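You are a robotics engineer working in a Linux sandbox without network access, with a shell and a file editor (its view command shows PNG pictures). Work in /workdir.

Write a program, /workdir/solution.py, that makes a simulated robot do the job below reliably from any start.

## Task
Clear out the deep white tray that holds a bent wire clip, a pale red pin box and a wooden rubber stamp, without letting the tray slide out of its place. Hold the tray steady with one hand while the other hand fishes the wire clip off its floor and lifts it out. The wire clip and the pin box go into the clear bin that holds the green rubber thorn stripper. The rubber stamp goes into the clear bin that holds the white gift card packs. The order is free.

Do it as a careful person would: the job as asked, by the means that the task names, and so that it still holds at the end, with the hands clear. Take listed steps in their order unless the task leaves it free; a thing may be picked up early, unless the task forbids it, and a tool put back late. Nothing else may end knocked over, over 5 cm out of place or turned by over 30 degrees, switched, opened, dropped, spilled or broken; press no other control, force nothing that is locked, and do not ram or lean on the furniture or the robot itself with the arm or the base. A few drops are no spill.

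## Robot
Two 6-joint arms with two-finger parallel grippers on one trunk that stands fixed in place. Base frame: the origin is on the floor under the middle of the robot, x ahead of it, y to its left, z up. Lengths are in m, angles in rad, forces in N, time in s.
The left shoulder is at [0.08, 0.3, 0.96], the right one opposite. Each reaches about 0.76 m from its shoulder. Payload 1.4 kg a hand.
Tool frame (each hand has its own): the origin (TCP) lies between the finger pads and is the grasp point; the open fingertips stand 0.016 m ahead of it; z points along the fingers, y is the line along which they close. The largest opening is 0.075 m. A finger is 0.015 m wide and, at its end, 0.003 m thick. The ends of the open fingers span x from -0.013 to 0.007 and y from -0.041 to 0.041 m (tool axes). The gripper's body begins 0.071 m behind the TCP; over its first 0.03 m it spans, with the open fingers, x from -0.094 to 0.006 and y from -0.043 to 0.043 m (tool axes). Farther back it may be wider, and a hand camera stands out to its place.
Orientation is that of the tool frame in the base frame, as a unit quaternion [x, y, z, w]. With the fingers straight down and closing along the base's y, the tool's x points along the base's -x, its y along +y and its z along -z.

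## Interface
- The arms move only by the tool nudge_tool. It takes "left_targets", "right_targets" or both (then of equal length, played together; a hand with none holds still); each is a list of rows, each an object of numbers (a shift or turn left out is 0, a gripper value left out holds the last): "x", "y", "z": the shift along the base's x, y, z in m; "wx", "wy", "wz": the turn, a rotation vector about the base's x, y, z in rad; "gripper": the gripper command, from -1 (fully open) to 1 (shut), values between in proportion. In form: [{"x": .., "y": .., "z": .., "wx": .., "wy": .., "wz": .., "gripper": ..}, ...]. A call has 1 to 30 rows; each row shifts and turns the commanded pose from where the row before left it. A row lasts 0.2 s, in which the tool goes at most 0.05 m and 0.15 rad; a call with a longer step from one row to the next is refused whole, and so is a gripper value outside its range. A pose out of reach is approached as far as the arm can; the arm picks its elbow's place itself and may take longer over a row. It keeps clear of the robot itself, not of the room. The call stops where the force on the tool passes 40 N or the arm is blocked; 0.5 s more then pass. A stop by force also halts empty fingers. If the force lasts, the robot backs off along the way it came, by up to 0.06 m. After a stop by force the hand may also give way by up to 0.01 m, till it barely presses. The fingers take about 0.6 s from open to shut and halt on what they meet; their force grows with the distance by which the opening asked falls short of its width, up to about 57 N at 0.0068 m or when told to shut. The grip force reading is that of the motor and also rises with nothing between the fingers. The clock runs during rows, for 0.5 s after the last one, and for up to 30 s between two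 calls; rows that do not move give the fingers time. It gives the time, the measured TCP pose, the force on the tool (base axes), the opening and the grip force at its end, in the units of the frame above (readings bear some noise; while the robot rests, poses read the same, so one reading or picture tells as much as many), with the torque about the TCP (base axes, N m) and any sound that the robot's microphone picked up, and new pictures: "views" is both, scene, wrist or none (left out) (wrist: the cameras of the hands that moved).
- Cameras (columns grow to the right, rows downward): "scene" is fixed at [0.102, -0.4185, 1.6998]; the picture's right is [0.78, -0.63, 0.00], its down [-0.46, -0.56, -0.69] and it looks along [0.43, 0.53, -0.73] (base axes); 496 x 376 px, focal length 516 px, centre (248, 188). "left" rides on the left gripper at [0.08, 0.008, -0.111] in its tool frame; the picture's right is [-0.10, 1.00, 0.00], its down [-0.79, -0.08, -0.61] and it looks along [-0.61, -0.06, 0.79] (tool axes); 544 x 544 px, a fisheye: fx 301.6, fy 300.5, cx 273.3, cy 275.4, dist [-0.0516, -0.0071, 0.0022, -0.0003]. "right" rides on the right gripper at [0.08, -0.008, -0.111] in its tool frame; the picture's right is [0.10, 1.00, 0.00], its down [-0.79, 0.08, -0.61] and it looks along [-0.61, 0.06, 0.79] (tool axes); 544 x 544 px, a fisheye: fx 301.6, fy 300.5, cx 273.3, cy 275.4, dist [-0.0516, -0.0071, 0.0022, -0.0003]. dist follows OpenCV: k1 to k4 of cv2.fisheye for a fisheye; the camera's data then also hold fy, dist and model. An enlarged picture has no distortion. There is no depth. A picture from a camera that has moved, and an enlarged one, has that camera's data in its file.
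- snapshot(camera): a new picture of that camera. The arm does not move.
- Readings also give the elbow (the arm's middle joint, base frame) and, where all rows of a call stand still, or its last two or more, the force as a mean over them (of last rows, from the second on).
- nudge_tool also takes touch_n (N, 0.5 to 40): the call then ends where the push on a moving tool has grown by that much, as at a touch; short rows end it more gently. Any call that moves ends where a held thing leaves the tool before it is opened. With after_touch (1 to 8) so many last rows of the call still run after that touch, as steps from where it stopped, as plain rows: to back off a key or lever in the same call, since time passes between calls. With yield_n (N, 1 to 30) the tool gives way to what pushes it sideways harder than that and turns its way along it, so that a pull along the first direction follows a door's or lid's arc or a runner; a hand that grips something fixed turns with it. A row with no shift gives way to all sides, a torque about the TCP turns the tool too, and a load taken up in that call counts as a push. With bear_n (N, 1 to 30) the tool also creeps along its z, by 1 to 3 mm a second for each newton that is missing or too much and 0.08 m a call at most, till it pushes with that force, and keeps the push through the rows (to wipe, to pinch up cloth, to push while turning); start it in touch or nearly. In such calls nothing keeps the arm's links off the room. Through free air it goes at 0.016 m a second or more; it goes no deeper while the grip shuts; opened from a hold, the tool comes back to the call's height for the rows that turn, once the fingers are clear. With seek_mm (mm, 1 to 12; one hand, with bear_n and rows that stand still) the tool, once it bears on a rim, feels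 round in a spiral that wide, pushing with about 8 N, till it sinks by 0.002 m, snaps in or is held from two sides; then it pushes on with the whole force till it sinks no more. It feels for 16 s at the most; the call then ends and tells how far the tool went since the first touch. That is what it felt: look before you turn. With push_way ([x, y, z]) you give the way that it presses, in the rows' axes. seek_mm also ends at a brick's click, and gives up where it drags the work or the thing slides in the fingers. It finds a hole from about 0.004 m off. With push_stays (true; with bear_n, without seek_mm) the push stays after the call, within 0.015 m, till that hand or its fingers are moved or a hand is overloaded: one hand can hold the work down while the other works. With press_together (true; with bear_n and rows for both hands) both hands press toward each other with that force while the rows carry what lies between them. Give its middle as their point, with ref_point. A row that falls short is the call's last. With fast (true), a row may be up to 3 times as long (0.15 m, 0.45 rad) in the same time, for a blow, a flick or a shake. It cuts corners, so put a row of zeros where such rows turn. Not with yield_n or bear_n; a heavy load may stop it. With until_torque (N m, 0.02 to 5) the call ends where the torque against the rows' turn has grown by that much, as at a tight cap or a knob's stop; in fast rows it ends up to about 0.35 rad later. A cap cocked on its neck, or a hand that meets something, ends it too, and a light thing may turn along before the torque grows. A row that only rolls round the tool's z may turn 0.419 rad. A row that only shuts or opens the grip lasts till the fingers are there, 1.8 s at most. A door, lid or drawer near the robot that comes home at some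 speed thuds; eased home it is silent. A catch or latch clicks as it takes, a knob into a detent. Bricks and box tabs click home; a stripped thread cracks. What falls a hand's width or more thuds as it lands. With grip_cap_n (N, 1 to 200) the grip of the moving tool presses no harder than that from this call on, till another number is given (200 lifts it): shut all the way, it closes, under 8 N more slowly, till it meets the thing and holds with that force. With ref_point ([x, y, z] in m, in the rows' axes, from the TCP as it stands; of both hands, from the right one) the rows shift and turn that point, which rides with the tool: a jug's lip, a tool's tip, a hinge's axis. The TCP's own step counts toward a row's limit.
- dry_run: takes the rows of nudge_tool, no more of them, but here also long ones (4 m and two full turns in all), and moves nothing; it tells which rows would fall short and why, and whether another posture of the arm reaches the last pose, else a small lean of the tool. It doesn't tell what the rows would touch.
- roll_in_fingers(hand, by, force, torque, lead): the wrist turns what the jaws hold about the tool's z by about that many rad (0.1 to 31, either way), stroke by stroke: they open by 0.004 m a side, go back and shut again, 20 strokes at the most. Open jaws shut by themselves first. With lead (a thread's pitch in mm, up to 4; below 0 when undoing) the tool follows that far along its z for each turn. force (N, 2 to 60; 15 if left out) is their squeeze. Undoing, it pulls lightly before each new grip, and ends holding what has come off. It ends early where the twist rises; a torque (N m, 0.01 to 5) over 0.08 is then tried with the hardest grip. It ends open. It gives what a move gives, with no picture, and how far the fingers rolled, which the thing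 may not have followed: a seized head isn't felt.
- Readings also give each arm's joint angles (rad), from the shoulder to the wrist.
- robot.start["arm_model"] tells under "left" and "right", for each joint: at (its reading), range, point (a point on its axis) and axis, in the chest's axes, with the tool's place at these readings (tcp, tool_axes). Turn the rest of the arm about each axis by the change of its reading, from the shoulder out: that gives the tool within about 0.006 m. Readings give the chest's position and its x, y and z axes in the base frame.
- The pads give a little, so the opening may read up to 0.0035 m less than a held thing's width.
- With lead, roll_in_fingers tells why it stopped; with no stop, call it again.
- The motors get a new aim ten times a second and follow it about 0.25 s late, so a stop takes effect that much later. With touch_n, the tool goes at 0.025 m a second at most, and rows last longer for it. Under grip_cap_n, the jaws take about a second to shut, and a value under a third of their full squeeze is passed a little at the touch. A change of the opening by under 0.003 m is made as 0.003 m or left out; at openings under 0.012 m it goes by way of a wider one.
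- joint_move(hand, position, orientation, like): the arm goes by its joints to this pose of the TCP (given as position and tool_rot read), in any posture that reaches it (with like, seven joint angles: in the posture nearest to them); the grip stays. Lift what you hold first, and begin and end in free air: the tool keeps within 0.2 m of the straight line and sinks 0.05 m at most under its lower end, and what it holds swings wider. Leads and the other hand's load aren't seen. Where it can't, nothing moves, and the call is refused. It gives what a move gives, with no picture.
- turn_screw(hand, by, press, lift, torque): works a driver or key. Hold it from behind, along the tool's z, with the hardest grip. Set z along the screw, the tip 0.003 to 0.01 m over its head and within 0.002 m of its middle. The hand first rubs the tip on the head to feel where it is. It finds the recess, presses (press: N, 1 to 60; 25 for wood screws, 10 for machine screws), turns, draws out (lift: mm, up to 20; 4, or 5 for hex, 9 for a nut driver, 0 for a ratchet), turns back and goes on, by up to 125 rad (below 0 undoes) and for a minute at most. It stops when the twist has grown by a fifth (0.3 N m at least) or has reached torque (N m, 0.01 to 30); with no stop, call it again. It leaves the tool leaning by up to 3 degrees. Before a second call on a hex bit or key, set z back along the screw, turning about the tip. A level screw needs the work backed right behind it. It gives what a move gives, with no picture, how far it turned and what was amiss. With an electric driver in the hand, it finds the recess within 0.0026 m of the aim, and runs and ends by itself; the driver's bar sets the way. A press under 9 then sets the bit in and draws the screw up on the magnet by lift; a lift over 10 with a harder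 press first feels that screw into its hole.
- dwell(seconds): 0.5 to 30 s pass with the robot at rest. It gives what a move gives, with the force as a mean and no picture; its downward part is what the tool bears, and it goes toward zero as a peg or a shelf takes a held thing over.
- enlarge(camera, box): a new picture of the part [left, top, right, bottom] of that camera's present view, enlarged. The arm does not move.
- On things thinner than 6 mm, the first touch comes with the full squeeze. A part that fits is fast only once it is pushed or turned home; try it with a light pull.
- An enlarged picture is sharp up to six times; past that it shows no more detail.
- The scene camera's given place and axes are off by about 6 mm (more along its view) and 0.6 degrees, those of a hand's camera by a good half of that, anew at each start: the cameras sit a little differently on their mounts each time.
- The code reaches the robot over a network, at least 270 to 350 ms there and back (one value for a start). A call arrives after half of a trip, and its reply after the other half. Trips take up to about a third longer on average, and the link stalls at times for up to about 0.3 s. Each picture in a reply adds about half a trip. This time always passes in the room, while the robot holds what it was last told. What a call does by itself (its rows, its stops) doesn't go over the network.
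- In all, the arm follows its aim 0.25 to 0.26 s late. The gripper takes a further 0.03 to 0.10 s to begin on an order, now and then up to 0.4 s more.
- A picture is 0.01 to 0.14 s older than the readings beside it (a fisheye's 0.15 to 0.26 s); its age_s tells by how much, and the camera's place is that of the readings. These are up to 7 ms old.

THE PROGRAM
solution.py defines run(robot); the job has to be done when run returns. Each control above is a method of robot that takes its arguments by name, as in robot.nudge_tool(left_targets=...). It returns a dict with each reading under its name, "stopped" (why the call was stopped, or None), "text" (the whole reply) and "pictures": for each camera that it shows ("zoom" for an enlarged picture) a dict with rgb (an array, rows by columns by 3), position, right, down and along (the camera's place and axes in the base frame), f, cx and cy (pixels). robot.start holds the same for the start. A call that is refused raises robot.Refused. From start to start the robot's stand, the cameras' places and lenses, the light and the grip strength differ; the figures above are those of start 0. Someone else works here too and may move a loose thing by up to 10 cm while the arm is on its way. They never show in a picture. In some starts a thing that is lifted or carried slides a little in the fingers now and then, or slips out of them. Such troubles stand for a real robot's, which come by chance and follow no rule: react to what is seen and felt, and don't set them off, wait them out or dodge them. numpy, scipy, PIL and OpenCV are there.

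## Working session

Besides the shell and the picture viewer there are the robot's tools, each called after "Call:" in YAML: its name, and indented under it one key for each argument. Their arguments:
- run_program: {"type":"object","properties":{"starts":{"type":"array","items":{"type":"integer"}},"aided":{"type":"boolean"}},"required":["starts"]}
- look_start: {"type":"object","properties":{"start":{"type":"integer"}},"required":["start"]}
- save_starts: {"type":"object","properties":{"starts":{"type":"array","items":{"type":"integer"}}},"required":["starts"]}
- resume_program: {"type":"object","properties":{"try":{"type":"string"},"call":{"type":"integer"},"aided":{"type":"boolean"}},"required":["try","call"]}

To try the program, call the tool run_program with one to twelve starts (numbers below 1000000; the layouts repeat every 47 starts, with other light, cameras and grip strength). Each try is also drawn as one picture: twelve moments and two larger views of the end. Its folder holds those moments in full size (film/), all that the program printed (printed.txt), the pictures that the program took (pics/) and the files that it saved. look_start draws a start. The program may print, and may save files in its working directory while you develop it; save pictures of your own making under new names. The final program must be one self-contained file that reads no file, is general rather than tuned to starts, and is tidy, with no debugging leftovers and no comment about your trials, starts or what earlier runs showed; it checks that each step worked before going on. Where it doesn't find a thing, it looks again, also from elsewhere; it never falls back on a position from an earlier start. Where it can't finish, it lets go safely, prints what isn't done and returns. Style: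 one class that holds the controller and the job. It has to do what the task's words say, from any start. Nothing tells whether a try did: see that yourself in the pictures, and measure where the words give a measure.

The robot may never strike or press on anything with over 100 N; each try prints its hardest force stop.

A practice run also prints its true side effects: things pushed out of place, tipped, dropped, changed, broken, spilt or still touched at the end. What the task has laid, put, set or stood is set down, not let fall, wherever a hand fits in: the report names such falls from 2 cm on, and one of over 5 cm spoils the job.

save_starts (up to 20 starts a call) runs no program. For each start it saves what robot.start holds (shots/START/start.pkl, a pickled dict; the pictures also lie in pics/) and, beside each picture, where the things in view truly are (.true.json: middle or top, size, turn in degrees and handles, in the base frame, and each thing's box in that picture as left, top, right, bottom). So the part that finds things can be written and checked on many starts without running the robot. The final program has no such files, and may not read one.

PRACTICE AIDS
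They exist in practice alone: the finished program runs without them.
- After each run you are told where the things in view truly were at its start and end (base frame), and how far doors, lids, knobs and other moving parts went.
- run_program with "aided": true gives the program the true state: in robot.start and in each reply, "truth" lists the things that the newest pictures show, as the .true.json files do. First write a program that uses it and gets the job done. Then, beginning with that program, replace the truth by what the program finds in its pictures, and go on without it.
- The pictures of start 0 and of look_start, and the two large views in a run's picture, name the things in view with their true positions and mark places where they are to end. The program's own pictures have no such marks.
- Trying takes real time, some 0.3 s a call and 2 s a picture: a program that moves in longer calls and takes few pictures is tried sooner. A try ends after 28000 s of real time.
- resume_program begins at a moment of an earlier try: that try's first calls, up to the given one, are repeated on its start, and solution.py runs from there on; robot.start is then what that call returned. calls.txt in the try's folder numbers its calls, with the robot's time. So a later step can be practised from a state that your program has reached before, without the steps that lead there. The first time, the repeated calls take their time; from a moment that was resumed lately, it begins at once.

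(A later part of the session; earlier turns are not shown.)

Call:
run_program:
  starts: [31,32,33,34,35,36,37,38,39,40,41,42]

```text
start 31: the program ran to its end; ended at 476 s after 191 calls; force stops 0; side effects: none; picture: runs/023_start31/film.png
truly, at the start (base frame, m): rubber stamp middle [0.54, -0.055, 0.943], turned 0.0 degrees; card bin middle [0.56, -0.185, 0.934], turned 90.0 degrees; ribbon tray middle [0.54, 0.02, 0.936], turned 90.0 degrees; bent wire clip middle [0.547, 0.075, 0.913], turned 90.0 degrees; tool bin middle [0.56, 0.235, 0.934], turned 90.0 degrees; pin box middle [0.54, 0.005, 0.924], turned 0.0 degrees; lace roll middle [0.488, 0.275, 0.921], turned 89.0 degrees; gold ring middle [0.527, -0.229, 0.909], turned 130.0 degrees; gold ring middle [0.529, -0.229, 0.912], turned -150.0 degrees; gold ring middle [0.528, -0.215, 0.915], turned -90.0 degrees; thorn stripper middle [0.549, 0.236, 0.906], turned 89.0 degrees; ring tub middle [0.54, -0.217, 0.926], turned 90.0 degrees; gift card pack middle [0.54, -0.178, 0.942], turned 90.0 degrees; stub wire bundle middle [0.584, 0.293, 0.909], turned 90.0 degrees; gift card pack middle [0.54, -0.161, 0.947], turned 90.0 degrees; key bunch middle [0.603, -0.301, 0.908], turned 0.0 degrees
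truly, at the end (base frame, m): rubber stamp middle [0.597, -0.173, 0.943], turned -56.0 degrees; card bin middle [0.56, -0.185, 0.934], turned 90.0 degrees; ribbon tray middle [0.54, 0.02, 0.936], turned 90.0 degrees; bent wire clip middle [0.542, 0.221, 0.918], turned -18.0 degrees; tool bin middle [0.56, 0.235, 0.934], turned 90.0 degrees; pin box middle [0.521, 0.228, 0.933], turned 43.0 degrees; lace roll middle [0.488, 0.275, 0.921], turned 89.0 degrees; gold ring middle [0.529, -0.229, 0.912], turned -150.0 degrees; gold ring middle [0.527, -0.229, 0.909], turned 130.0 degrees; gold ring middle [0.528, -0.216, 0.915], turned -90.0 degrees; ring tub middle [0.54, -0.217, 0.926], turned 90.0 degrees; gold ring middle [0.529, -0.207, 0.912], turned -130.0 degrees; gold ring middle [0.527, -0.207, 0.909], turned 150.0 degrees; thorn stripper middle [0.55, 0.236, 0.906], turned 89.0 degrees; gift card pack middle [0.54, -0.178, 0.942], turned 90.0 degrees; gold ring middle [0.551, -0.229, 0.912], turned 170.0 degrees
truly, parts that move: split ring turns from -110 (shut) to 110 (open) degrees: -0.4 at the start, -0.4 to -0.4 on the way, -0.4 at the end; door key turns from -150 (shut) to 150 (open) degrees: 0 at the start, 0 to 0 on the way, 0 at the end
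Setback: the rubber stamp seems to have been moved.
Done: the rubber stamp into the bin with the gift cards.
Done: the wire clip into the bin with the thorn stripper.
Done: the pin box into the bin with the thorn stripper.

start 32: the program ran to its end; ended at 420 s after 174 calls; force stops 0; side effects: none; picture: runs/023_start32/film.png
truly, at the start (base frame, m): rubber stamp middle [0.54, -0.055, 0.943], turned 0.0 degrees; card bin middle [0.56, -0.185, 0.934], turned 90.0 degrees; ribbon tray middle [0.54, 0.02, 0.936], turned 90.0 degrees; bent wire clip middle [0.547, 0.075, 0.913], turned 90.0 degrees; tool bin middle [0.56, 0.235, 0.934], turned 90.0 degrees; pin box middle [0.54, 0.005, 0.924], turned 0.0 degrees; lace roll middle [0.488, 0.275, 0.921], turned 89.0 degrees; gold ring middle [0.528, -0.215, 0.915], turned -90.0 degrees; gold ring middle [0.529, -0.206, 0.912], turned -130.0 degrees; ring tub middle [0.54, -0.217, 0.926], turned 90.0 degrees; thorn stripper middle [0.549, 0.236, 0.906], turned 89.0 degrees; gift card pack middle [0.54, -0.178, 0.942], turned 90.0 degrees; stub wire bundle middle [0.584, 0.293, 0.909], turned 90.0 degrees; gift card pack middle [0.54, -0.161, 0.947], turned 90.0 degrees; key bunch middle [0.603, -0.301, 0.908], turned 0.0 degrees; wire paddle middle [0.612, 0.235, 0.912], turned 89.0 degrees
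truly, at the end (base frame, m): rubber stamp middle [0.612, -0.2, 0.943], turned -74.0 degrees; card bin middle [0.56, -0.185, 0.934], turned 90.0 degrees; ribbon tray middle [0.539, 0.02, 0.936], turned 90.0 degrees; bent wire clip middle [0.545, 0.238, 0.917], turned 9.0 degrees; tool bin middle [0.56, 0.235, 0.934], turned 90.0 degrees; pin box middle [0.535, 0.209, 0.929], turned -14.0 degrees; lace roll middle [0.488, 0.275, 0.921], turned 89.0 degrees; gold ring middle [0.529, -0.229, 0.912], turned -150.0 degrees; gold ring middle [0.527, -0.229, 0.909], turned 130.0 degrees; gold ring middle [0.528, -0.216, 0.915], turned -90.0 degrees; gold ring middle [0.529, -0.207, 0.912], turned -130.0 degrees; ring tub middle [0.54, -0.217, 0.926], turned 90.0 degrees; gold ring middle [0.527, -0.207, 0.909], turned 150.0 degrees; gift card pack middle [0.54, -0.178, 0.942], turned 90.0 degrees; gold ring middle [0.551, -0.229, 0.912], turned 170.0 degrees; gift card pack middle [0.54, -0.161, 0.947], turned 90.0 degrees
truly, parts that move: door key turns from -150 (shut) to 150 (open) degrees: 0 at the start, 0 to 0 on the way, 0 at the end; door key turns from -150 (shut) to 150 (open) degrees: 0 at the start, 0 to 0 on the way, 0 at the end
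Done: the rubber stamp into the bin with the gift cards.
Done: the wire clip into the bin with the thorn stripper.
Done: the pin box into the bin with the thorn stripper.

start 33: the program ran to its end; ended at 645 s after 269 calls; force stops 0; side effects: none; picture: runs/023_start33/film.png
truly, at the start (base frame, m): rubber stamp middle [0.54, -0.055, 0.943], turned 0.0 degrees; card bin middle [0.56, -0.185, 0.934], turned 90.0 degrees; ribbon tray middle [0.54, 0.02, 0.936], turned 90.0 degrees; bent wire clip middle [0.547, 0.075, 0.913], turned 90.0 degrees; tool bin middle [0.56, 0.235, 0.934], turned 90.0 degrees; pin box middle [0.54, 0.005, 0.924], turned 0.0 degrees; lace roll middle [0.488, 0.275, 0.921], turned 89.0 degrees; gold ring middle [0.528, -0.215, 0.915], turned -90.0 degrees; gold ring middle [0.529, -0.206, 0.912], turned -130.0 degrees; ring tub middle [0.54, -0.217, 0.926], turned 90.0 degrees; thorn stripper middle [0.549, 0.236, 0.906], turned 89.0 degrees; gold ring middle [0.552, -0.22, 0.915], turned -110.0 degrees; gold ring middle [0.551, -0.206, 0.912], turned -170.0 degrees; gift card pack middle [0.54, -0.178, 0.942], turned 90.0 degrees; stub wire bundle middle [0.584, 0.293, 0.909], turned 90.0 degrees; gift card pack middle [0.54, -0.161, 0.947], turned 90.0 degrees
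truly, at the end (base frame, m): rubber stamp middle [0.604, -0.177, 0.943], turned -57.0 degrees; card bin middle [0.56, -0.185, 0.934], turned 90.0 degrees; ribbon tray middle [0.54, 0.021, 0.936], turned 90.0 degrees; bent wire clip middle [0.547, 0.237, 0.918], turned 24.0 degrees; tool bin middle [0.56, 0.235, 0.934], turned 90.0 degrees; pin box middle [0.553, 0.211, 0.935], turned -26.0 degrees; lace roll middle [0.488, 0.275, 0.921], turned 89.0 degrees; gold ring middle [0.529, -0.229, 0.912], turned -150.0 degrees; gold ring middle [0.527, -0.229, 0.909], turned 130.0 degrees; gold ring middle [0.528, -0.216, 0.915], turned -90.0 degrees; ring tub middle [0.54, -0.217, 0.926], turned 90.0 degrees; gold ring middle [0.529, -0.206, 0.912], turned -130.0 degrees; gold ring middle [0.527, -0.207, 0.909], turned 150.0 degrees; gift card pack middle [0.54, -0.178, 0.942], turned 90.0 degrees; gift card pack middle [0.54, -0.161, 0.947], turned 90.0 degrees; gold ring middle [0.551, -0.229, 0.912], turned 170.0 degrees
Setback: the left arm stopped: stopped in row 5 (left hand): the held thing left the tool; the commanded pose is now the measured one.
Setback: the left arm stopped: stopped in row 5 (left hand): the held thing left the tool; the commanded pose is now the measured one.
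Setback: the left arm stopped: stopped in row 6 (left hand): the held thing left the tool; the commanded pose is now the measured one.
Done: the rubber stamp into the bin with the gift cards.
Done: the wire clip into the bin with the thorn stripper.
Done: the pin box into the bin with the thorn stripper.

start 34: the program ran to its end; ended at 401 s after 166 calls; force stops 0; side effects: none; picture: runs/023_start34/film.png
truly, at the start (base frame, m): rubber stamp middle [0.54, -0.055, 0.943], turned 0.0 degrees; card bin middle [0.56, -0.185, 0.934], turned 90.0 degrees; ribbon tray middle [0.54, 0.02, 0.936], turned 90.0 degrees; bent wire clip middle [0.547, 0.075, 0.913], turned 90.0 degrees; tool bin middle [0.56, 0.235, 0.934], turned 90.0 degrees; pin box middle [0.54, 0.005, 0.924], turned 0.0 degrees; lace roll middle [0.488, 0.275, 0.921], turned 89.0 degrees; gold ring middle [0.528, -0.215, 0.915], turned -90.0 degrees; ring tub middle [0.54, -0.217, 0.926], turned 90.0 degrees; thorn stripper middle [0.549, 0.236, 0.906], turned 89.0 degrees; gift card pack middle [0.54, -0.178, 0.942], turned 90.0 degrees; gift card pack middle [0.54, -0.161, 0.947], turned 90.0 degrees; stub wire bundle middle [0.584, 0.293, 0.909], turned 90.0 degrees; key bunch middle [0.603, -0.301, 0.908], turned 0.0 degrees; wire paddle middle [0.612, 0.235, 0.912], turned 89.0 degrees; chalkboard tag middle [0.628, 0.226, 0.916], turned 89.0 degrees
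truly, at the end (base frame, m): rubber stamp middle [0.61, -0.193, 0.943], turned -72.0 degrees; card bin middle [0.56, -0.185, 0.934], turned 90.0 degrees; ribbon tray middle [0.538, 0.019, 0.936], turned 90.0 degrees; bent wire clip middle [0.551, 0.245, 0.917], turned 10.0 degrees; tool bin middle [0.56, 0.235, 0.934], turned 90.0 degrees; pin box middle [0.532, 0.212, 0.928], turned -16.0 degrees; lace roll middle [0.488, 0.275, 0.921], turned 89.0 degrees; gold ring middle [0.528, -0.216, 0.915], turned -90.0 degrees; ring tub middle [0.54, -0.217, 0.926], turned 90.0 degrees; gift card pack middle [0.54, -0.178, 0.942], turned 90.0 degrees; thorn stripper middle [0.55, 0.236, 0.906], turned 89.0 degrees; gift card pack middle [0.54, -0.161, 0.947], turned 90.0 degrees; stub wire bundle middle [0.584, 0.293, 0.909], turned 90.0 degrees; key bunch middle [0.603, -0.301, 0.908], turned 0.0 degrees; wire paddle middle [0.612, 0.235, 0.912], turned 89.0 degrees; chalkboard tag middle [0.628, 0.226, 0.916], turned 89.0 degrees
truly, parts that move: split ring turns from -110 (shut) to 110 (open) degrees: -0.4 at the start, -0.4 to -0.4 on the way, -0.4 at the end; door key turns from -150 (shut) to 150 (open) degrees: 0 at the start, 0 to 0 on the way, 0 at the end
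Done: the rubber stamp into the bin with the gift cards.
Done: the wire clip into the bin with the thorn stripper.
Done: the pin box into the bin with the thorn stripper.

start 35: the program ran to its end; ended at 410 s after 172 calls; force stops 0; side effects: none; picture: runs/023_start35/film.png
truly, at the start (base frame, m): rubber stamp middle [0.54, -0.055, 0.943], turned 0.0 degrees; card bin middle [0.56, -0.185, 0.934], turned 90.0 degrees; ribbon tray middle [0.54, 0.02, 0.936], turned 90.0 degrees; bent wire clip middle [0.547, 0.075, 0.913], turned 90.0 degrees; tool bin middle [0.56, 0.235, 0.934], turned 90.0 degrees; pin box middle [0.54, 0.005, 0.924], turned 0.0 degrees; lace roll middle [0.488, 0.275, 0.921], turned 89.0 degrees; gold ring middle [0.528, -0.215, 0.915], turned -90.0 degrees; gold ring middle [0.529, -0.206, 0.912], turned -130.0 degrees; ring tub middle [0.54, -0.217, 0.926], turned 90.0 degrees; thorn stripper middle [0.549, 0.236, 0.906], turned 89.0 degrees; gold ring middle [0.552, -0.22, 0.915], turned -110.0 degrees; gold ring middle [0.551, -0.206, 0.912], turned -170.0 degrees; gift card pack middle [0.54, -0.178, 0.942], turned 90.0 degrees; stub wire bundle middle [0.584, 0.293, 0.909], turned 90.0 degrees; gift card pack middle [0.54, -0.161, 0.947], turned 90.0 degrees
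truly, at the end (base frame, m): rubber stamp middle [0.609, -0.198, 0.943], turned -67.0 degrees; card bin middle [0.56, -0.185, 0.934], turned 90.0 degrees; ribbon tray middle [0.539, 0.02, 0.936], turned 90.0 degrees; bent wire clip middle [0.549, 0.254, 0.918], turned 12.0 degrees; tool bin middle [0.56, 0.235, 0.934], turned 90.0 degrees; pin box middle [0.532, 0.214, 0.928], turned -11.0 degrees; lace roll middle [0.488, 0.275, 0.921], turned 89.0 degrees; gold ring middle [0.529, -0.229, 0.912], turned -150.0 degrees; gold ring middle [0.527, -0.229, 0.909], turned 130.0 degrees; gold ring middle [0.528, -0.216, 0.915], turned -90.0 degrees; ring tub middle [0.54, -0.217, 0.926], turned 90.0 degrees; gold ring middle [0.529, -0.206, 0.912], turned -130.0 degrees; gold ring middle [0.527, -0.207, 0.909], turned 150.0 degrees; gift card pack middle [0.54, -0.178, 0.942], turned 90.0 degrees; thorn stripper middle [0.549, 0.236, 0.906], turned 89.0 degrees; gold ring middle [0.551, -0.229, 0.912], turned 170.0 degrees
Done: the rubber stamp into the bin with the gift cards.
Done: the wire clip into the bin with the thorn stripper.
Done: the pin box into the bin with the thorn stripper.

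start 36: the program ran to its end; ended at 415 s after 176 calls; force stops 0; side effects: none; picture: runs/023_start36/film.png
truly, at the start (base frame, m): rubber stamp middle [0.54, -0.055, 0.943], turned 0.0 degrees; card bin middle [0.56, -0.185, 0.934], turned 90.0 degrees; ribbon tray middle [0.54, 0.02, 0.936], turned 90.0 degrees; bent wire clip middle [0.547, 0.075, 0.913], turned 90.0 degrees; tool bin middle [0.56, 0.235, 0.934], turned 90.0 degrees; pin box middle [0.54, 0.005, 0.924], turned 0.0 degrees; lace roll middle [0.488, 0.275, 0.921], turned 89.0 degrees; gold ring middle [0.528, -0.215, 0.915], turned -90.0 degrees; ring tub middle [0.54, -0.217, 0.926], turned 90.0 degrees; thorn stripper middle [0.549, 0.236, 0.906], turned 89.0 degrees; gift card pack middle [0.54, -0.178, 0.942], turned 90.0 degrees; gift card pack middle [0.54, -0.161, 0.947], turned 90.0 degrees; stub wire bundle middle [0.584, 0.293, 0.909], turned 90.0 degrees; key bunch middle [0.603, -0.301, 0.908], turned 0.0 degrees; wire paddle middle [0.612, 0.235, 0.912], turned 89.0 degrees; chalkboard tag middle [0.628, 0.226, 0.916], turned 89.0 degrees
truly, at the end (base frame, m): rubber stamp middle [0.61, -0.2, 0.943], turned -82.0 degrees; card bin middle [0.56, -0.185, 0.934], turned 90.0 degrees; ribbon tray middle [0.541, 0.02, 0.936], turned 90.0 degrees; bent wire clip middle [0.551, 0.253, 0.918], turned 12.0 degrees; tool bin middle [0.56, 0.235, 0.934], turned 90.0 degrees; pin box middle [0.544, 0.218, 0.928], turned -14.0 degrees; lace roll middle [0.488, 0.275, 0.921], turned 89.0 degrees; gold ring middle [0.528, -0.216, 0.915], turned -90.0 degrees; ring tub middle [0.54, -0.217, 0.926], turned 90.0 degrees; gift card pack middle [0.54, -0.178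, 0.942], turned 90.0 degrees; gift card pack middle [0.54, -0.161, 0.947], turned 90.0 degrees; gold ring middle [0.551, -0.229, 0.912], turned 170.0 degrees; thorn stripper middle [0.55, 0.235, 0.906], turned 90.0 degrees; gold ring middle [0.552, -0.22, 0.915], turned -110.0 degrees; gold ring middle [0.553, -0.229, 0.909], turned 90.0 degrees; gold ring middle [0.551, -0.206, 0.912], turned -170.0 degrees
truly, parts that move: door key turns from -150 (shut) to 150 (open) degrees: 0 at the start, 0 to 0 on the way, 0 at the end
Done: the rubber stamp into the bin with the gift cards.
Done: the wire clip into the bin with the thorn stripper.
Done: the pin box into the bin with the thorn stripper.

start 37: the program ran to its end; ended at 415 s after 173 calls; force stops 0; side effects: none; picture: runs/023_start37/film.png
truly, at the start (base frame, m): rubber stamp middle [0.54, -0.055, 0.943], turned 0.0 degrees; card bin middle [0.56, -0.185, 0.934], turned 90.0 degrees; ribbon tray middle [0.54, 0.02, 0.936], turned 90.0 degrees; bent wire clip middle [0.547, 0.075, 0.913], turned 90.0 degrees; tool bin middle [0.56, 0.235, 0.934], turned 90.0 degrees; pin box middle [0.54, 0.005, 0.924], turned 0.0 degrees; lace roll middle [0.488, 0.275, 0.921], turned 89.0 degrees; gold ring middle [0.527, -0.229, 0.909], turned 130.0 degrees; gold ring middle [0.528, -0.215, 0.915], turned -90.0 degrees; ring tub middle [0.54, -0.217, 0.926], turned 90.0 degrees; thorn stripper middle [0.549, 0.236, 0.906], turned 89.0 degrees; gift card pack middle [0.54, -0.178, 0.942], turned 90.0 degrees; stub wire bundle middle [0.584, 0.293, 0.909], turned 90.0 degrees; gift card pack middle [0.54, -0.161, 0.947], turned 90.0 degrees; key bunch middle [0.603, -0.301,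 0.908], turned 0.0 degrees; wire paddle middle [0.612, 0.235, 0.912], turned 89.0 degrees
truly, at the end (base frame, m): rubber stamp middle [0.603, -0.176, 0.943], turned -71.0 degrees; card bin middle [0.56, -0.185, 0.934], turned 90.0 degrees; ribbon tray middle [0.541, 0.02, 0.936], turned 90.0 degrees; bent wire clip middle [0.539, 0.237, 0.918], turned 31.0 degrees; tool bin middle [0.562, 0.235, 0.934], turned 90.0 degrees; pin box middle [0.534, 0.213, 0.93], turned -15.0 degrees; lace roll middle [0.49, 0.275, 0.921], turned 89.0 degrees; gold ring middle [0.529, -0.229, 0.912], turned -150.0 degrees; gold ring middle [0.527, -0.229, 0.909], turned 130.0 degrees; gold ring middle [0.528, -0.215, 0.915], turned -90.0 degrees; gold ring middle [0.529, -0.206, 0.912], turned -130.0 degrees; gold ring middle [0.527, -0.206, 0.909], turned 150.0 degrees; ring tub middle [0.54, -0.217, 0.926], turned 90.0 degrees; gift card pack middle [0.54, -0.178, 0.942], turned 90.0 degrees; gift card pack middle [0.54, -0.161, 0.947], turned 90.0 degrees; gold ring middle [0.552, -0.22, 0.915], turned -110.0 degrees
truly, parts that move: split ring turns from -110 (shut) to 110 (open) degrees: -0.4 at the start, -0.4 to -0.4 on the way, -0.4 at the end; door key turns from -150 (shut) to 150 (open) degrees: -0 at the start, -0 to -0 on the way, -0 at the end
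Done: the rubber stamp into the bin with the gift cards.
Done: the wire clip into the bin with the thorn stripper.
Done: the pin box into the bin with the thorn stripper.

start 38: the program ran to its end; ended at 416 s after 173 calls; force stops 0; side effects: none; picture: runs/023_start38/film.png
truly, at the start (base frame, m): rubber stamp middle [0.54, -0.055, 0.943], turned 0.0 degrees; card bin middle [0.56, -0.185, 0.934], turned 90.0 degrees; ribbon tray middle [0.54, 0.02, 0.936], turned 90.0 degrees; bent wire clip middle [0.547, 0.075, 0.913], turned 90.0 degrees; tool bin middle [0.56, 0.235, 0.934], turned 90.0 degrees; pin box middle [0.54, 0.005, 0.924], turned 0.0 degrees; lace roll middle [0.488, 0.275, 0.921], turned 89.0 degrees; gold ring middle [0.529, -0.229, 0.912], turned -150.0 degrees; gold ring middle [0.528, -0.215, 0.915], turned -90.0 degrees; gold ring middle [0.529, -0.206, 0.912], turned -130.0 degrees; ring tub middle [0.54, -0.217, 0.926], turned 90.0 degrees; thorn stripper middle [0.549, 0.236, 0.906], turned 89.0 degrees; gold ring middle [0.552, -0.22, 0.915], turned -110.0 degrees; gold ring middle [0.551, -0.206, 0.912], turned -170.0 degrees; gift card pack middle [0.54, -0.178, 0.942], turned 90.0 degrees; gift card pack middle [0.54, -0.161, 0.947], turned 90.0 degrees
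truly, at the end (base frame, m): rubber stamp middle [0.611, -0.181, 0.943], turned -72.0 degrees; card bin middle [0.56, -0.185, 0.934], turned 90.0 degrees; ribbon tray middle [0.539, 0.02, 0.936], turned 90.0 degrees; bent wire clip middle [0.525, 0.231, 0.918], turned 34.0 degrees; tool bin middle [0.56, 0.235, 0.934], turned 90.0 degrees; pin box middle [0.564, 0.246, 0.939], turned -54.0 degrees; lace roll middle [0.488, 0.275, 0.921], turned 89.0 degrees; gold ring middle [0.529, -0.229, 0.912], turned -150.0 degrees; gold ring middle [0.528, -0.216, 0.915], turned -90.0 degrees; ring tub middle [0.54, -0.217, 0.926], turned 90.0 degrees; gold ring middle [0.529, -0.206, 0.912], turned -130.0 degrees; gold ring middle [0.527, -0.207, 0.909], turned 150.0 degrees; gift card pack middle [0.54, -0.178, 0.942], turned 90.0 degrees; gold ring middle [0.551, -0.229, 0.912], turned 170.0 degrees; gift card pack middle [0.54, -0.161, 0.947], turned 90.0 degrees; gold ring middle [0.552, -0.22, 0.915], turned -110.0 degrees
Done: the rubber stamp into the bin with the gift cards.
Done: the wire clip into the bin with the thorn stripper.
Done: the pin box into the bin with the thorn stripper.

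start 39: the program ran to its end; ended at 404 s after 172 calls; force stops 0; side effects: none; picture: runs/023_start39/film.png
truly, at the start (base frame, m): rubber stamp middle [0.54, -0.055, 0.943], turned 0.0 degrees; card bin middle [0.56, -0.185, 0.934], turned 90.0 degrees; ribbon tray middle [0.54, 0.02, 0.936], turned 90.0 degrees; bent wire clip middle [0.547, 0.075, 0.913], turned 90.0 degrees; tool bin middle [0.56, 0.235, 0.934], turned 90.0 degrees; pin box middle [0.54, 0.005, 0.924], turned 0.0 degrees; lace roll middle [0.488, 0.275, 0.921], turned 89.0 degrees; gold ring middle [0.527, -0.229, 0.909], turned 130.0 degrees; gold ring middle [0.528, -0.215, 0.915], turned -90.0 degrees; gold ring middle [0.527, -0.206, 0.909], turned 150.0 degrees; thorn stripper middle [0.549, 0.236, 0.906], turned 89.0 degrees; ring tub middle [0.54, -0.217, 0.926], turned 90.0 degrees; gold ring middle [0.552, -0.22, 0.915], turned -110.0 degrees; gold ring middle [0.551, -0.206, 0.912], turned -170.0 degrees; gift card pack middle [0.54, -0.178, 0.942], turned 90.0 degrees; stub wire bundle middle [0.584, 0.293, 0.909], turned 90.0 degrees
truly, at the end (base frame, m): rubber stamp middle [0.602, -0.177, 0.943], turned -57.0 degrees; card bin middle [0.56, -0.185, 0.934], turned 90.0 degrees; ribbon tray middle [0.538, 0.02, 0.936], turned 90.0 degrees; bent wire clip middle [0.536, 0.23, 0.918], turned 30.0 degrees; tool bin middle [0.56, 0.235, 0.934], turned 90.0 degrees; pin box middle [0.554, 0.224, 0.943], turned -70.0 degrees; lace roll middle [0.488, 0.275, 0.921], turned 89.0 degrees; gold ring middle [0.529, -0.229, 0.912], turned -150.0 degrees; gold ring middle [0.527, -0.229, 0.909], turned 130.0 degrees; gold ring middle [0.528, -0.215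, 0.915], turned -90.0 degrees; ring tub middle [0.54, -0.217, 0.926], turned 90.0 degrees; gold ring middle [0.529, -0.206, 0.912], turned -130.0 degrees; gold ring middle [0.527, -0.206, 0.909], turned 150.0 degrees; thorn stripper middle [0.549, 0.236, 0.906], turned 89.0 degrees; gift card pack middle [0.54, -0.178, 0.942], turned 90.0 degrees; gold ring middle [0.551, -0.229, 0.912], turned 170.0 degrees
Done: the rubber stamp into the bin with the gift cards.
Done: the wire clip into the bin with the thorn stripper.
Done: the pin box into the bin with the thorn stripper.

start 40: the program ran to its end; ended at 413 s after 176 calls; force stops 0; side effects: none; picture: runs/023_start40/film.png
truly, at the start (base frame, m): rubber stamp middle [0.54, -0.055, 0.943], turned 0.0 degrees; card bin middle [0.56, -0.185, 0.934], turned 90.0 degrees; ribbon tray middle [0.54, 0.02, 0.936], turned 90.0 degrees; bent wire clip middle [0.547, 0.075, 0.913], turned 90.0 degrees; tool bin middle [0.56, 0.235, 0.934], turned 90.0 degrees; pin box middle [0.54, 0.005, 0.924], turned 0.0 degrees; lace roll middle [0.488, 0.275, 0.921], turned 89.0 degrees; gold ring middle [0.528, -0.215, 0.915], turned -90.0 degrees; gold ring middle [0.529, -0.206, 0.912], turned -130.0 degrees; thorn stripper middle [0.549, 0.236, 0.906], turned 89.0 degrees; ring tub middle [0.54, -0.217, 0.926], turned 90.0 degrees; gift card pack middle [0.54, -0.178, 0.942], turned 90.0 degrees; stub wire bundle middle [0.584, 0.293, 0.909], turned 90.0 degrees; gift card pack middle [0.54, -0.161, 0.947], turned 90.0 degrees; key bunch middle [0.603, -0.301, 0.908], turned 0.0 degrees; wire paddle middle [0.612, 0.235, 0.912], turned 89.0 degrees
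truly, at the end (base frame, m): rubber stamp middle [0.604, -0.193, 0.943], turned -77.0 degrees; card bin middle [0.56, -0.185, 0.934], turned 90.0 degrees; ribbon tray middle [0.539, 0.02, 0.936], turned 90.0 degrees; bent wire clip middle [0.52, 0.215, 0.917], turned 128.0 degrees; tool bin middle [0.56, 0.235, 0.934], turned 90.0 degrees; pin box middle [0.561, 0.234, 0.928], turned -77.0 degrees; lace roll middle [0.488, 0.275, 0.921], turned 89.0 degrees; gold ring middle [0.528, -0.215, 0.915], turned -90.0 degrees; gold ring middle [0.527, -0.206, 0.909], turned 150.0 degrees; ring tub middle [0.54, -0.217, 0.926], turned 90.0 degrees; gift card pack middle [0.54, -0.178, 0.942], turned 90.0 degrees; thorn stripper middle [0.549, 0.236, 0.906], turned 89.0 degrees; gift card pack middle [0.54, -0.161, 0.947], turned 90.0 degrees; stub wire bundle middle [0.584, 0.293, 0.909], turned 90.0 degrees; key bunch middle [0.603, -0.301, 0.908], turned 0.0 degrees; wire paddle middle [0.612, 0.235, 0.912], turned 89.0 degrees
truly, parts that move: split ring turns from -110 (shut) to 110 (open) degrees: -0.4 at the start, -0.4 to -0.4 on the way, -0.4 at the end; door key turns from -150 (shut) to 150 (open) degrees: 0 at the start, 0 to 0 on the way, 0 at the end; door key turns from -150 (shut) to 150 (open) degrees: 0 at the start, 0 to 0 on the way, 0 at the end
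Done: the rubber stamp into the bin with the gift cards.
Done: the wire clip into the bin with the thorn stripper.
Done: the pin box into the bin with the thorn stripper.

start 41: the program ran to its end; ended at 412 s after 171 calls; force stops 0; side effects: none; picture: runs/023_start41/film.png
truly, at the start (base frame, m): rubber stamp middle [0.54, -0.055, 0.943], turned 0.0 degrees; card bin middle [0.56, -0.185, 0.934], turned 90.0 degrees; ribbon tray middle [0.54, 0.02, 0.936], turned 90.0 degrees; bent wire clip middle [0.547, 0.075, 0.913], turned 90.0 degrees; tool bin middle [0.56, 0.235, 0.934], turned 90.0 degrees; pin box middle [0.54, 0.005, 0.924], turned 0.0 degrees; lace roll middle [0.488, 0.275, 0.921], turned 89.0 degrees; gold ring middle [0.528, -0.215, 0.915], turned -90.0 degrees; ring tub middle [0.54, -0.217, 0.926], turned 90.0 degrees; thorn stripper middle [0.549, 0.236, 0.906], turned 89.0 degrees; gift card pack middle [0.54, -0.178, 0.942], turned 90.0 degrees; gift card pack middle [0.54, -0.161, 0.947], turned 90.0 degrees; stub wire bundle middle [0.584, 0.293, 0.909], turned 90.0 degrees; key bunch middle [0.603, -0.301, 0.908], turned 0.0 degrees; wire paddle middle [0.612, 0.235, 0.912], turned 89.0 degrees; chalkboard tag middle [0.628, 0.226, 0.916], turned 89.0 degrees
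truly, at the end (base frame, m): rubber stamp middle [0.609, -0.174, 0.943], turned -79.0 degrees; card bin middle [0.56, -0.185, 0.934], turned 90.0 degrees; ribbon tray middle [0.54, 0.02, 0.936], turned 89.0 degrees; bent wire clip middle [0.555, 0.256, 0.918], turned 0.0 degrees; tool bin middle [0.56, 0.235, 0.934], turned 90.0 degrees; pin box middle [0.539, 0.214, 0.928], turned -14.0 degrees; lace roll middle [0.488, 0.275, 0.921], turned 89.0 degrees; gold ring middle [0.528, -0.216, 0.915], turned -90.0 degrees; ring tub middle [0.54, -0.217, 0.926], turned 90.0 degrees; gold ring middle [0.529, -0.206, 0.912], turned -130.0 degrees; gift card pack middle [0.54, -0.178, 0.942], turned 90.0 degrees; gift card pack middle [0.54, -0.161, 0.947], turned 90.0 degrees; gold ring middle [0.552, -0.22, 0.915], turned -110.0 degrees; thorn stripper middle [0.55, 0.236, 0.906], turned 89.0 degrees; stub wire bundle middle [0.584, 0.293, 0.909], turned 90.0 degrees; key bunch middle [0.603, -0.301, 0.908], turned 0.0 degrees
truly, parts that move: door key turns from -150 (shut) to 150 (open) degrees: 0 at the start, 0 to 0 on the way, 0 at the end; split ring turns from -110 (shut) to 110 (open) degrees: -0.4 at the start, -0.4 to -0.4 on the way, -0.4 at the end; door key turns from -150 (shut) to 150 (open) degrees: 0 at the start, 0 to 0 on the way, 0 at the end
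Done: the rubber stamp into the bin with the gift cards.
Done: the wire clip into the bin with the thorn stripper.
Done: the pin box into the bin with the thorn stripper.

start 42: the program ran to its end; ended at 404 s after 167 calls; force stops 0; side effects: none; picture: runs/023_start42/film.png
truly, at the start (base frame, m): rubber stamp middle [0.54, -0.055, 0.943], turned 0.0 degrees; card bin middle [0.56, -0.185, 0.934], turned 90.0 degrees; ribbon tray middle [0.54, 0.02, 0.936], turned 90.0 degrees; bent wire clip middle [0.547, 0.075, 0.913], turned 90.0 degrees; tool bin middle [0.56, 0.235, 0.934], turned 90.0 degrees; pin box middle [0.54, 0.005, 0.924], turned 0.0 degrees; lace roll middle [0.488, 0.275, 0.921], turned 89.0 degrees; gold ring middle [0.527, -0.229, 0.909], turned 130.0 degrees; gold ring middle [0.529, -0.229, 0.912], turned -150.0 degrees; gold ring middle [0.528, -0.215, 0.915], turned -90.0 degrees; thorn stripper middle [0.549, 0.236, 0.906], turned 89.0 degrees; ring tub middle [0.54, -0.217, 0.926], turned 90.0 degrees; gift card pack middle [0.54, -0.178, 0.942], turned 90.0 degrees; stub wire bundle middle [0.584, 0.293, 0.909], turned 90.0 degrees; gift card pack middle [0.54, -0.161, 0.947], turned 90.0 degrees; key bunch middle [0.603, -0.301, 0.908], turned 0.0 degrees
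truly, at the end (base frame, m): rubber stamp middle [0.605, -0.206, 0.943], turned 13.0 degrees; card bin middle [0.56, -0.185, 0.934], turned 90.0 degrees; ribbon tray middle [0.538, 0.02, 0.936], turned 90.0 degrees; bent wire clip middle [0.547, 0.241, 0.918], turned 14.0 degrees; tool bin middle [0.56, 0.235, 0.934], turned 90.0 degrees; pin box middle [0.534, 0.21, 0.928], turned -15.0 degrees; lace roll middle [0.488, 0.275, 0.921], turned 89.0 degrees; gold ring middle [0.529, -0.229, 0.912], turned -150.0 degrees; gold ring middle [0.528, -0.216, 0.915], turned -90.0 degrees; ring tub middle [0.54, -0.217, 0.926], turned 90.0 degrees; gold ring middle [0.529, -0.206, 0.912], turned -130.0 degrees; gold ring middle [0.527, -0.207, 0.909], turned 150.0 degrees; gift card pack middle [0.54, -0.178, 0.942], turned 90.0 degrees; gold ring middle [0.551, -0.229, 0.912], turned 170.0 degrees; gold ring middle [0.552, -0.22, 0.915], turned -110.0 degrees; gift card pack middle [0.54, -0.161, 0.947], turned 90.0 degrees
truly, parts that move: door key turns from -150 (shut) to 150 (open) degrees: 0 at the start, 0 to 0 on the way, 0 at the end
Done: the rubber stamp into the bin with the gift cards.
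Done: the wire clip into the bin with the thorn stripper.
Done: the pin box into the bin with the thorn stripper.
```

```bash
cd /workdir; wc -l solution.py; md5sum solution.py; ls runs | tail -20; sed -n 1,80p solution.py
```

```text
1370 solution.py
25b5f1af4324e3ef2e5aface78519935  solution.py
021_start19
021_start20
022_start13
022_start16
022_start19
022_start21
022_start22
022_start23
023_start31
023_start32
023_start33
023_start34
023_start35
023_start36
023_start37
023_start38
023_start39
023_start40
023_start41
023_start42
"""Clears a tray into two bins with a two-armed robot.

The scene camera finds the tray, the bins and the things.  The tray's rim, seen by a hand's
camera, tells where that hand truly is.  Grips and places are chosen against a model of the
hand and of all that stands near.  Lengths are in m; headings and tilts are in degrees.
"""
from types import SimpleNamespace

import cv2
import numpy as np
from scipy import ndimage
from scipy.spatial import ConvexHull, cKDTree
from scipy.spatial.transform import Rotation

inv = np.linalg.inv
norm = np.linalg.norm
UP = np.array([0.0, 0.0, 1.0])

TABLE = 0.900
FLOOR = TABLE + 0.004
SAFE_HEIGHT = TABLE + 0.115
WORK_MIDDLE, WORK_REACH = np.array([0.6, 0.0]), np.array([0.13, 0.38])  # the part of the table that is searched
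# Containers: half the size of the rim, its height, the slope of the walls, and the colours of what they hold.
TRAY = dict(name="tray", half=np.array([0.0742, 0.1217]), rim=TABLE + 0.070, lean=0.15, marks=("red", "wood"))
TOOL_BIN = dict(name="bin with the thorn stripper", half=np.array([0.0988, 0.0718]), rim=TABLE + 0.067, lean=0.05,
                marks=("green",))
CARD_BIN = dict(name="bin with the gift cards", half=np.array([0.0938, 0.0663]), rim=TABLE + 0.067, lean=0.05,
                marks=("cream",))
CORNER = 0.017  # radius of a rim's corners
BEAD = 0.0022  # half the thickness of a rim

FULL_OPENING = 0.075
EMPTY = 0.0006  # shut fingers that read less than this hold nothing
HOME = np.array([0, 0.8, 1.2, 0.5, 1.57, 0])  # joint angles in the middle of the work
STRETCH = np.array([0, 0, 0.42, 0, 0, 0])  # the elbow stays this far from straight
SPARE = 0.12  # and every joint, if it can, this far from its end
# A finger from its tip back: tool z, tool x of its sloping edge, thickness.  Its other edge is straight.
FINGER = np.array([[0.016, -0.0080, 0.0025], [0.0087, -0.0105, 0.0026], [0.0027, -0.0161, 0.0037],
                   [-0.0033, -0.0204, 0.0047], [-0.0113, -0.0256, 0.0062], [-0.0193, -0.0310, 0.0090],
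                   [-0.0273, -0.0362, 0.0124], [-0.0353, -0.0419, 0.0157], [-0.0433, -0.0475, 0.0191],
                   [-0.0513, -0.0562, 0.0223], [-0.0600, -0.0700, 0.0250], [-0.0710, -0.0800, 0.0250]])
FINGER_EDGE, FINGER_TIP = 0.0064, 0.016


# ---------------------------------------------------------------- poses (4 x 4, or stacks of them)

def turn(vector):
    vector = np.asarray(vector, float)
    matrices = Rotation.from_rotvec(vector.reshape(-1, 3)).as_matrix()
    return matrices.reshape(vector.shape[:-1] + (3, 3))


def pose(position, rotation=np.eye(3)):
    position = np.asarray(position, float)
    result = np.zeros(np.broadcast_shapes(position.shape[:-1], rotation.shape[:-2]) + (4, 4))
    result[..., :3, :3], result[..., :3, 3], result[..., 3, 3] = rotation, position, 1
    return result


def about_z(degrees):
    return turn(np.radians(degrees)[..., None] * UP)


def tool_axes(heading, tilt, roll=0.0):
    """Fingers leaning forward from straight down by tilt, toward heading."""
    lean = turn(np.radians(tilt)[..., None] * np.array([0, -1, 0]))
    return about_z(heading) @ lean @ np.diag([-1.0, 1.0, -1.0]) @ about_z(roll)


def carry(frame, points):
    return points @ np.swapaxes(frame[..., :3, :3], -1, -2) + frame[..., None, :3, 3]


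def nudged(frame, step):
    """The frame shifted by step[:3] and turned about its own origin by step[3:]."""
    return pose(frame[..., :3, 3] + step[..., :3], turn(step[..., 3:]) @ frame[..., :3, :3])


def raised(frame, height):
    return pose(frame[..., :3, 3] + np.asarray(height)[..., None] * UP, frame[..., :3, :3])
```

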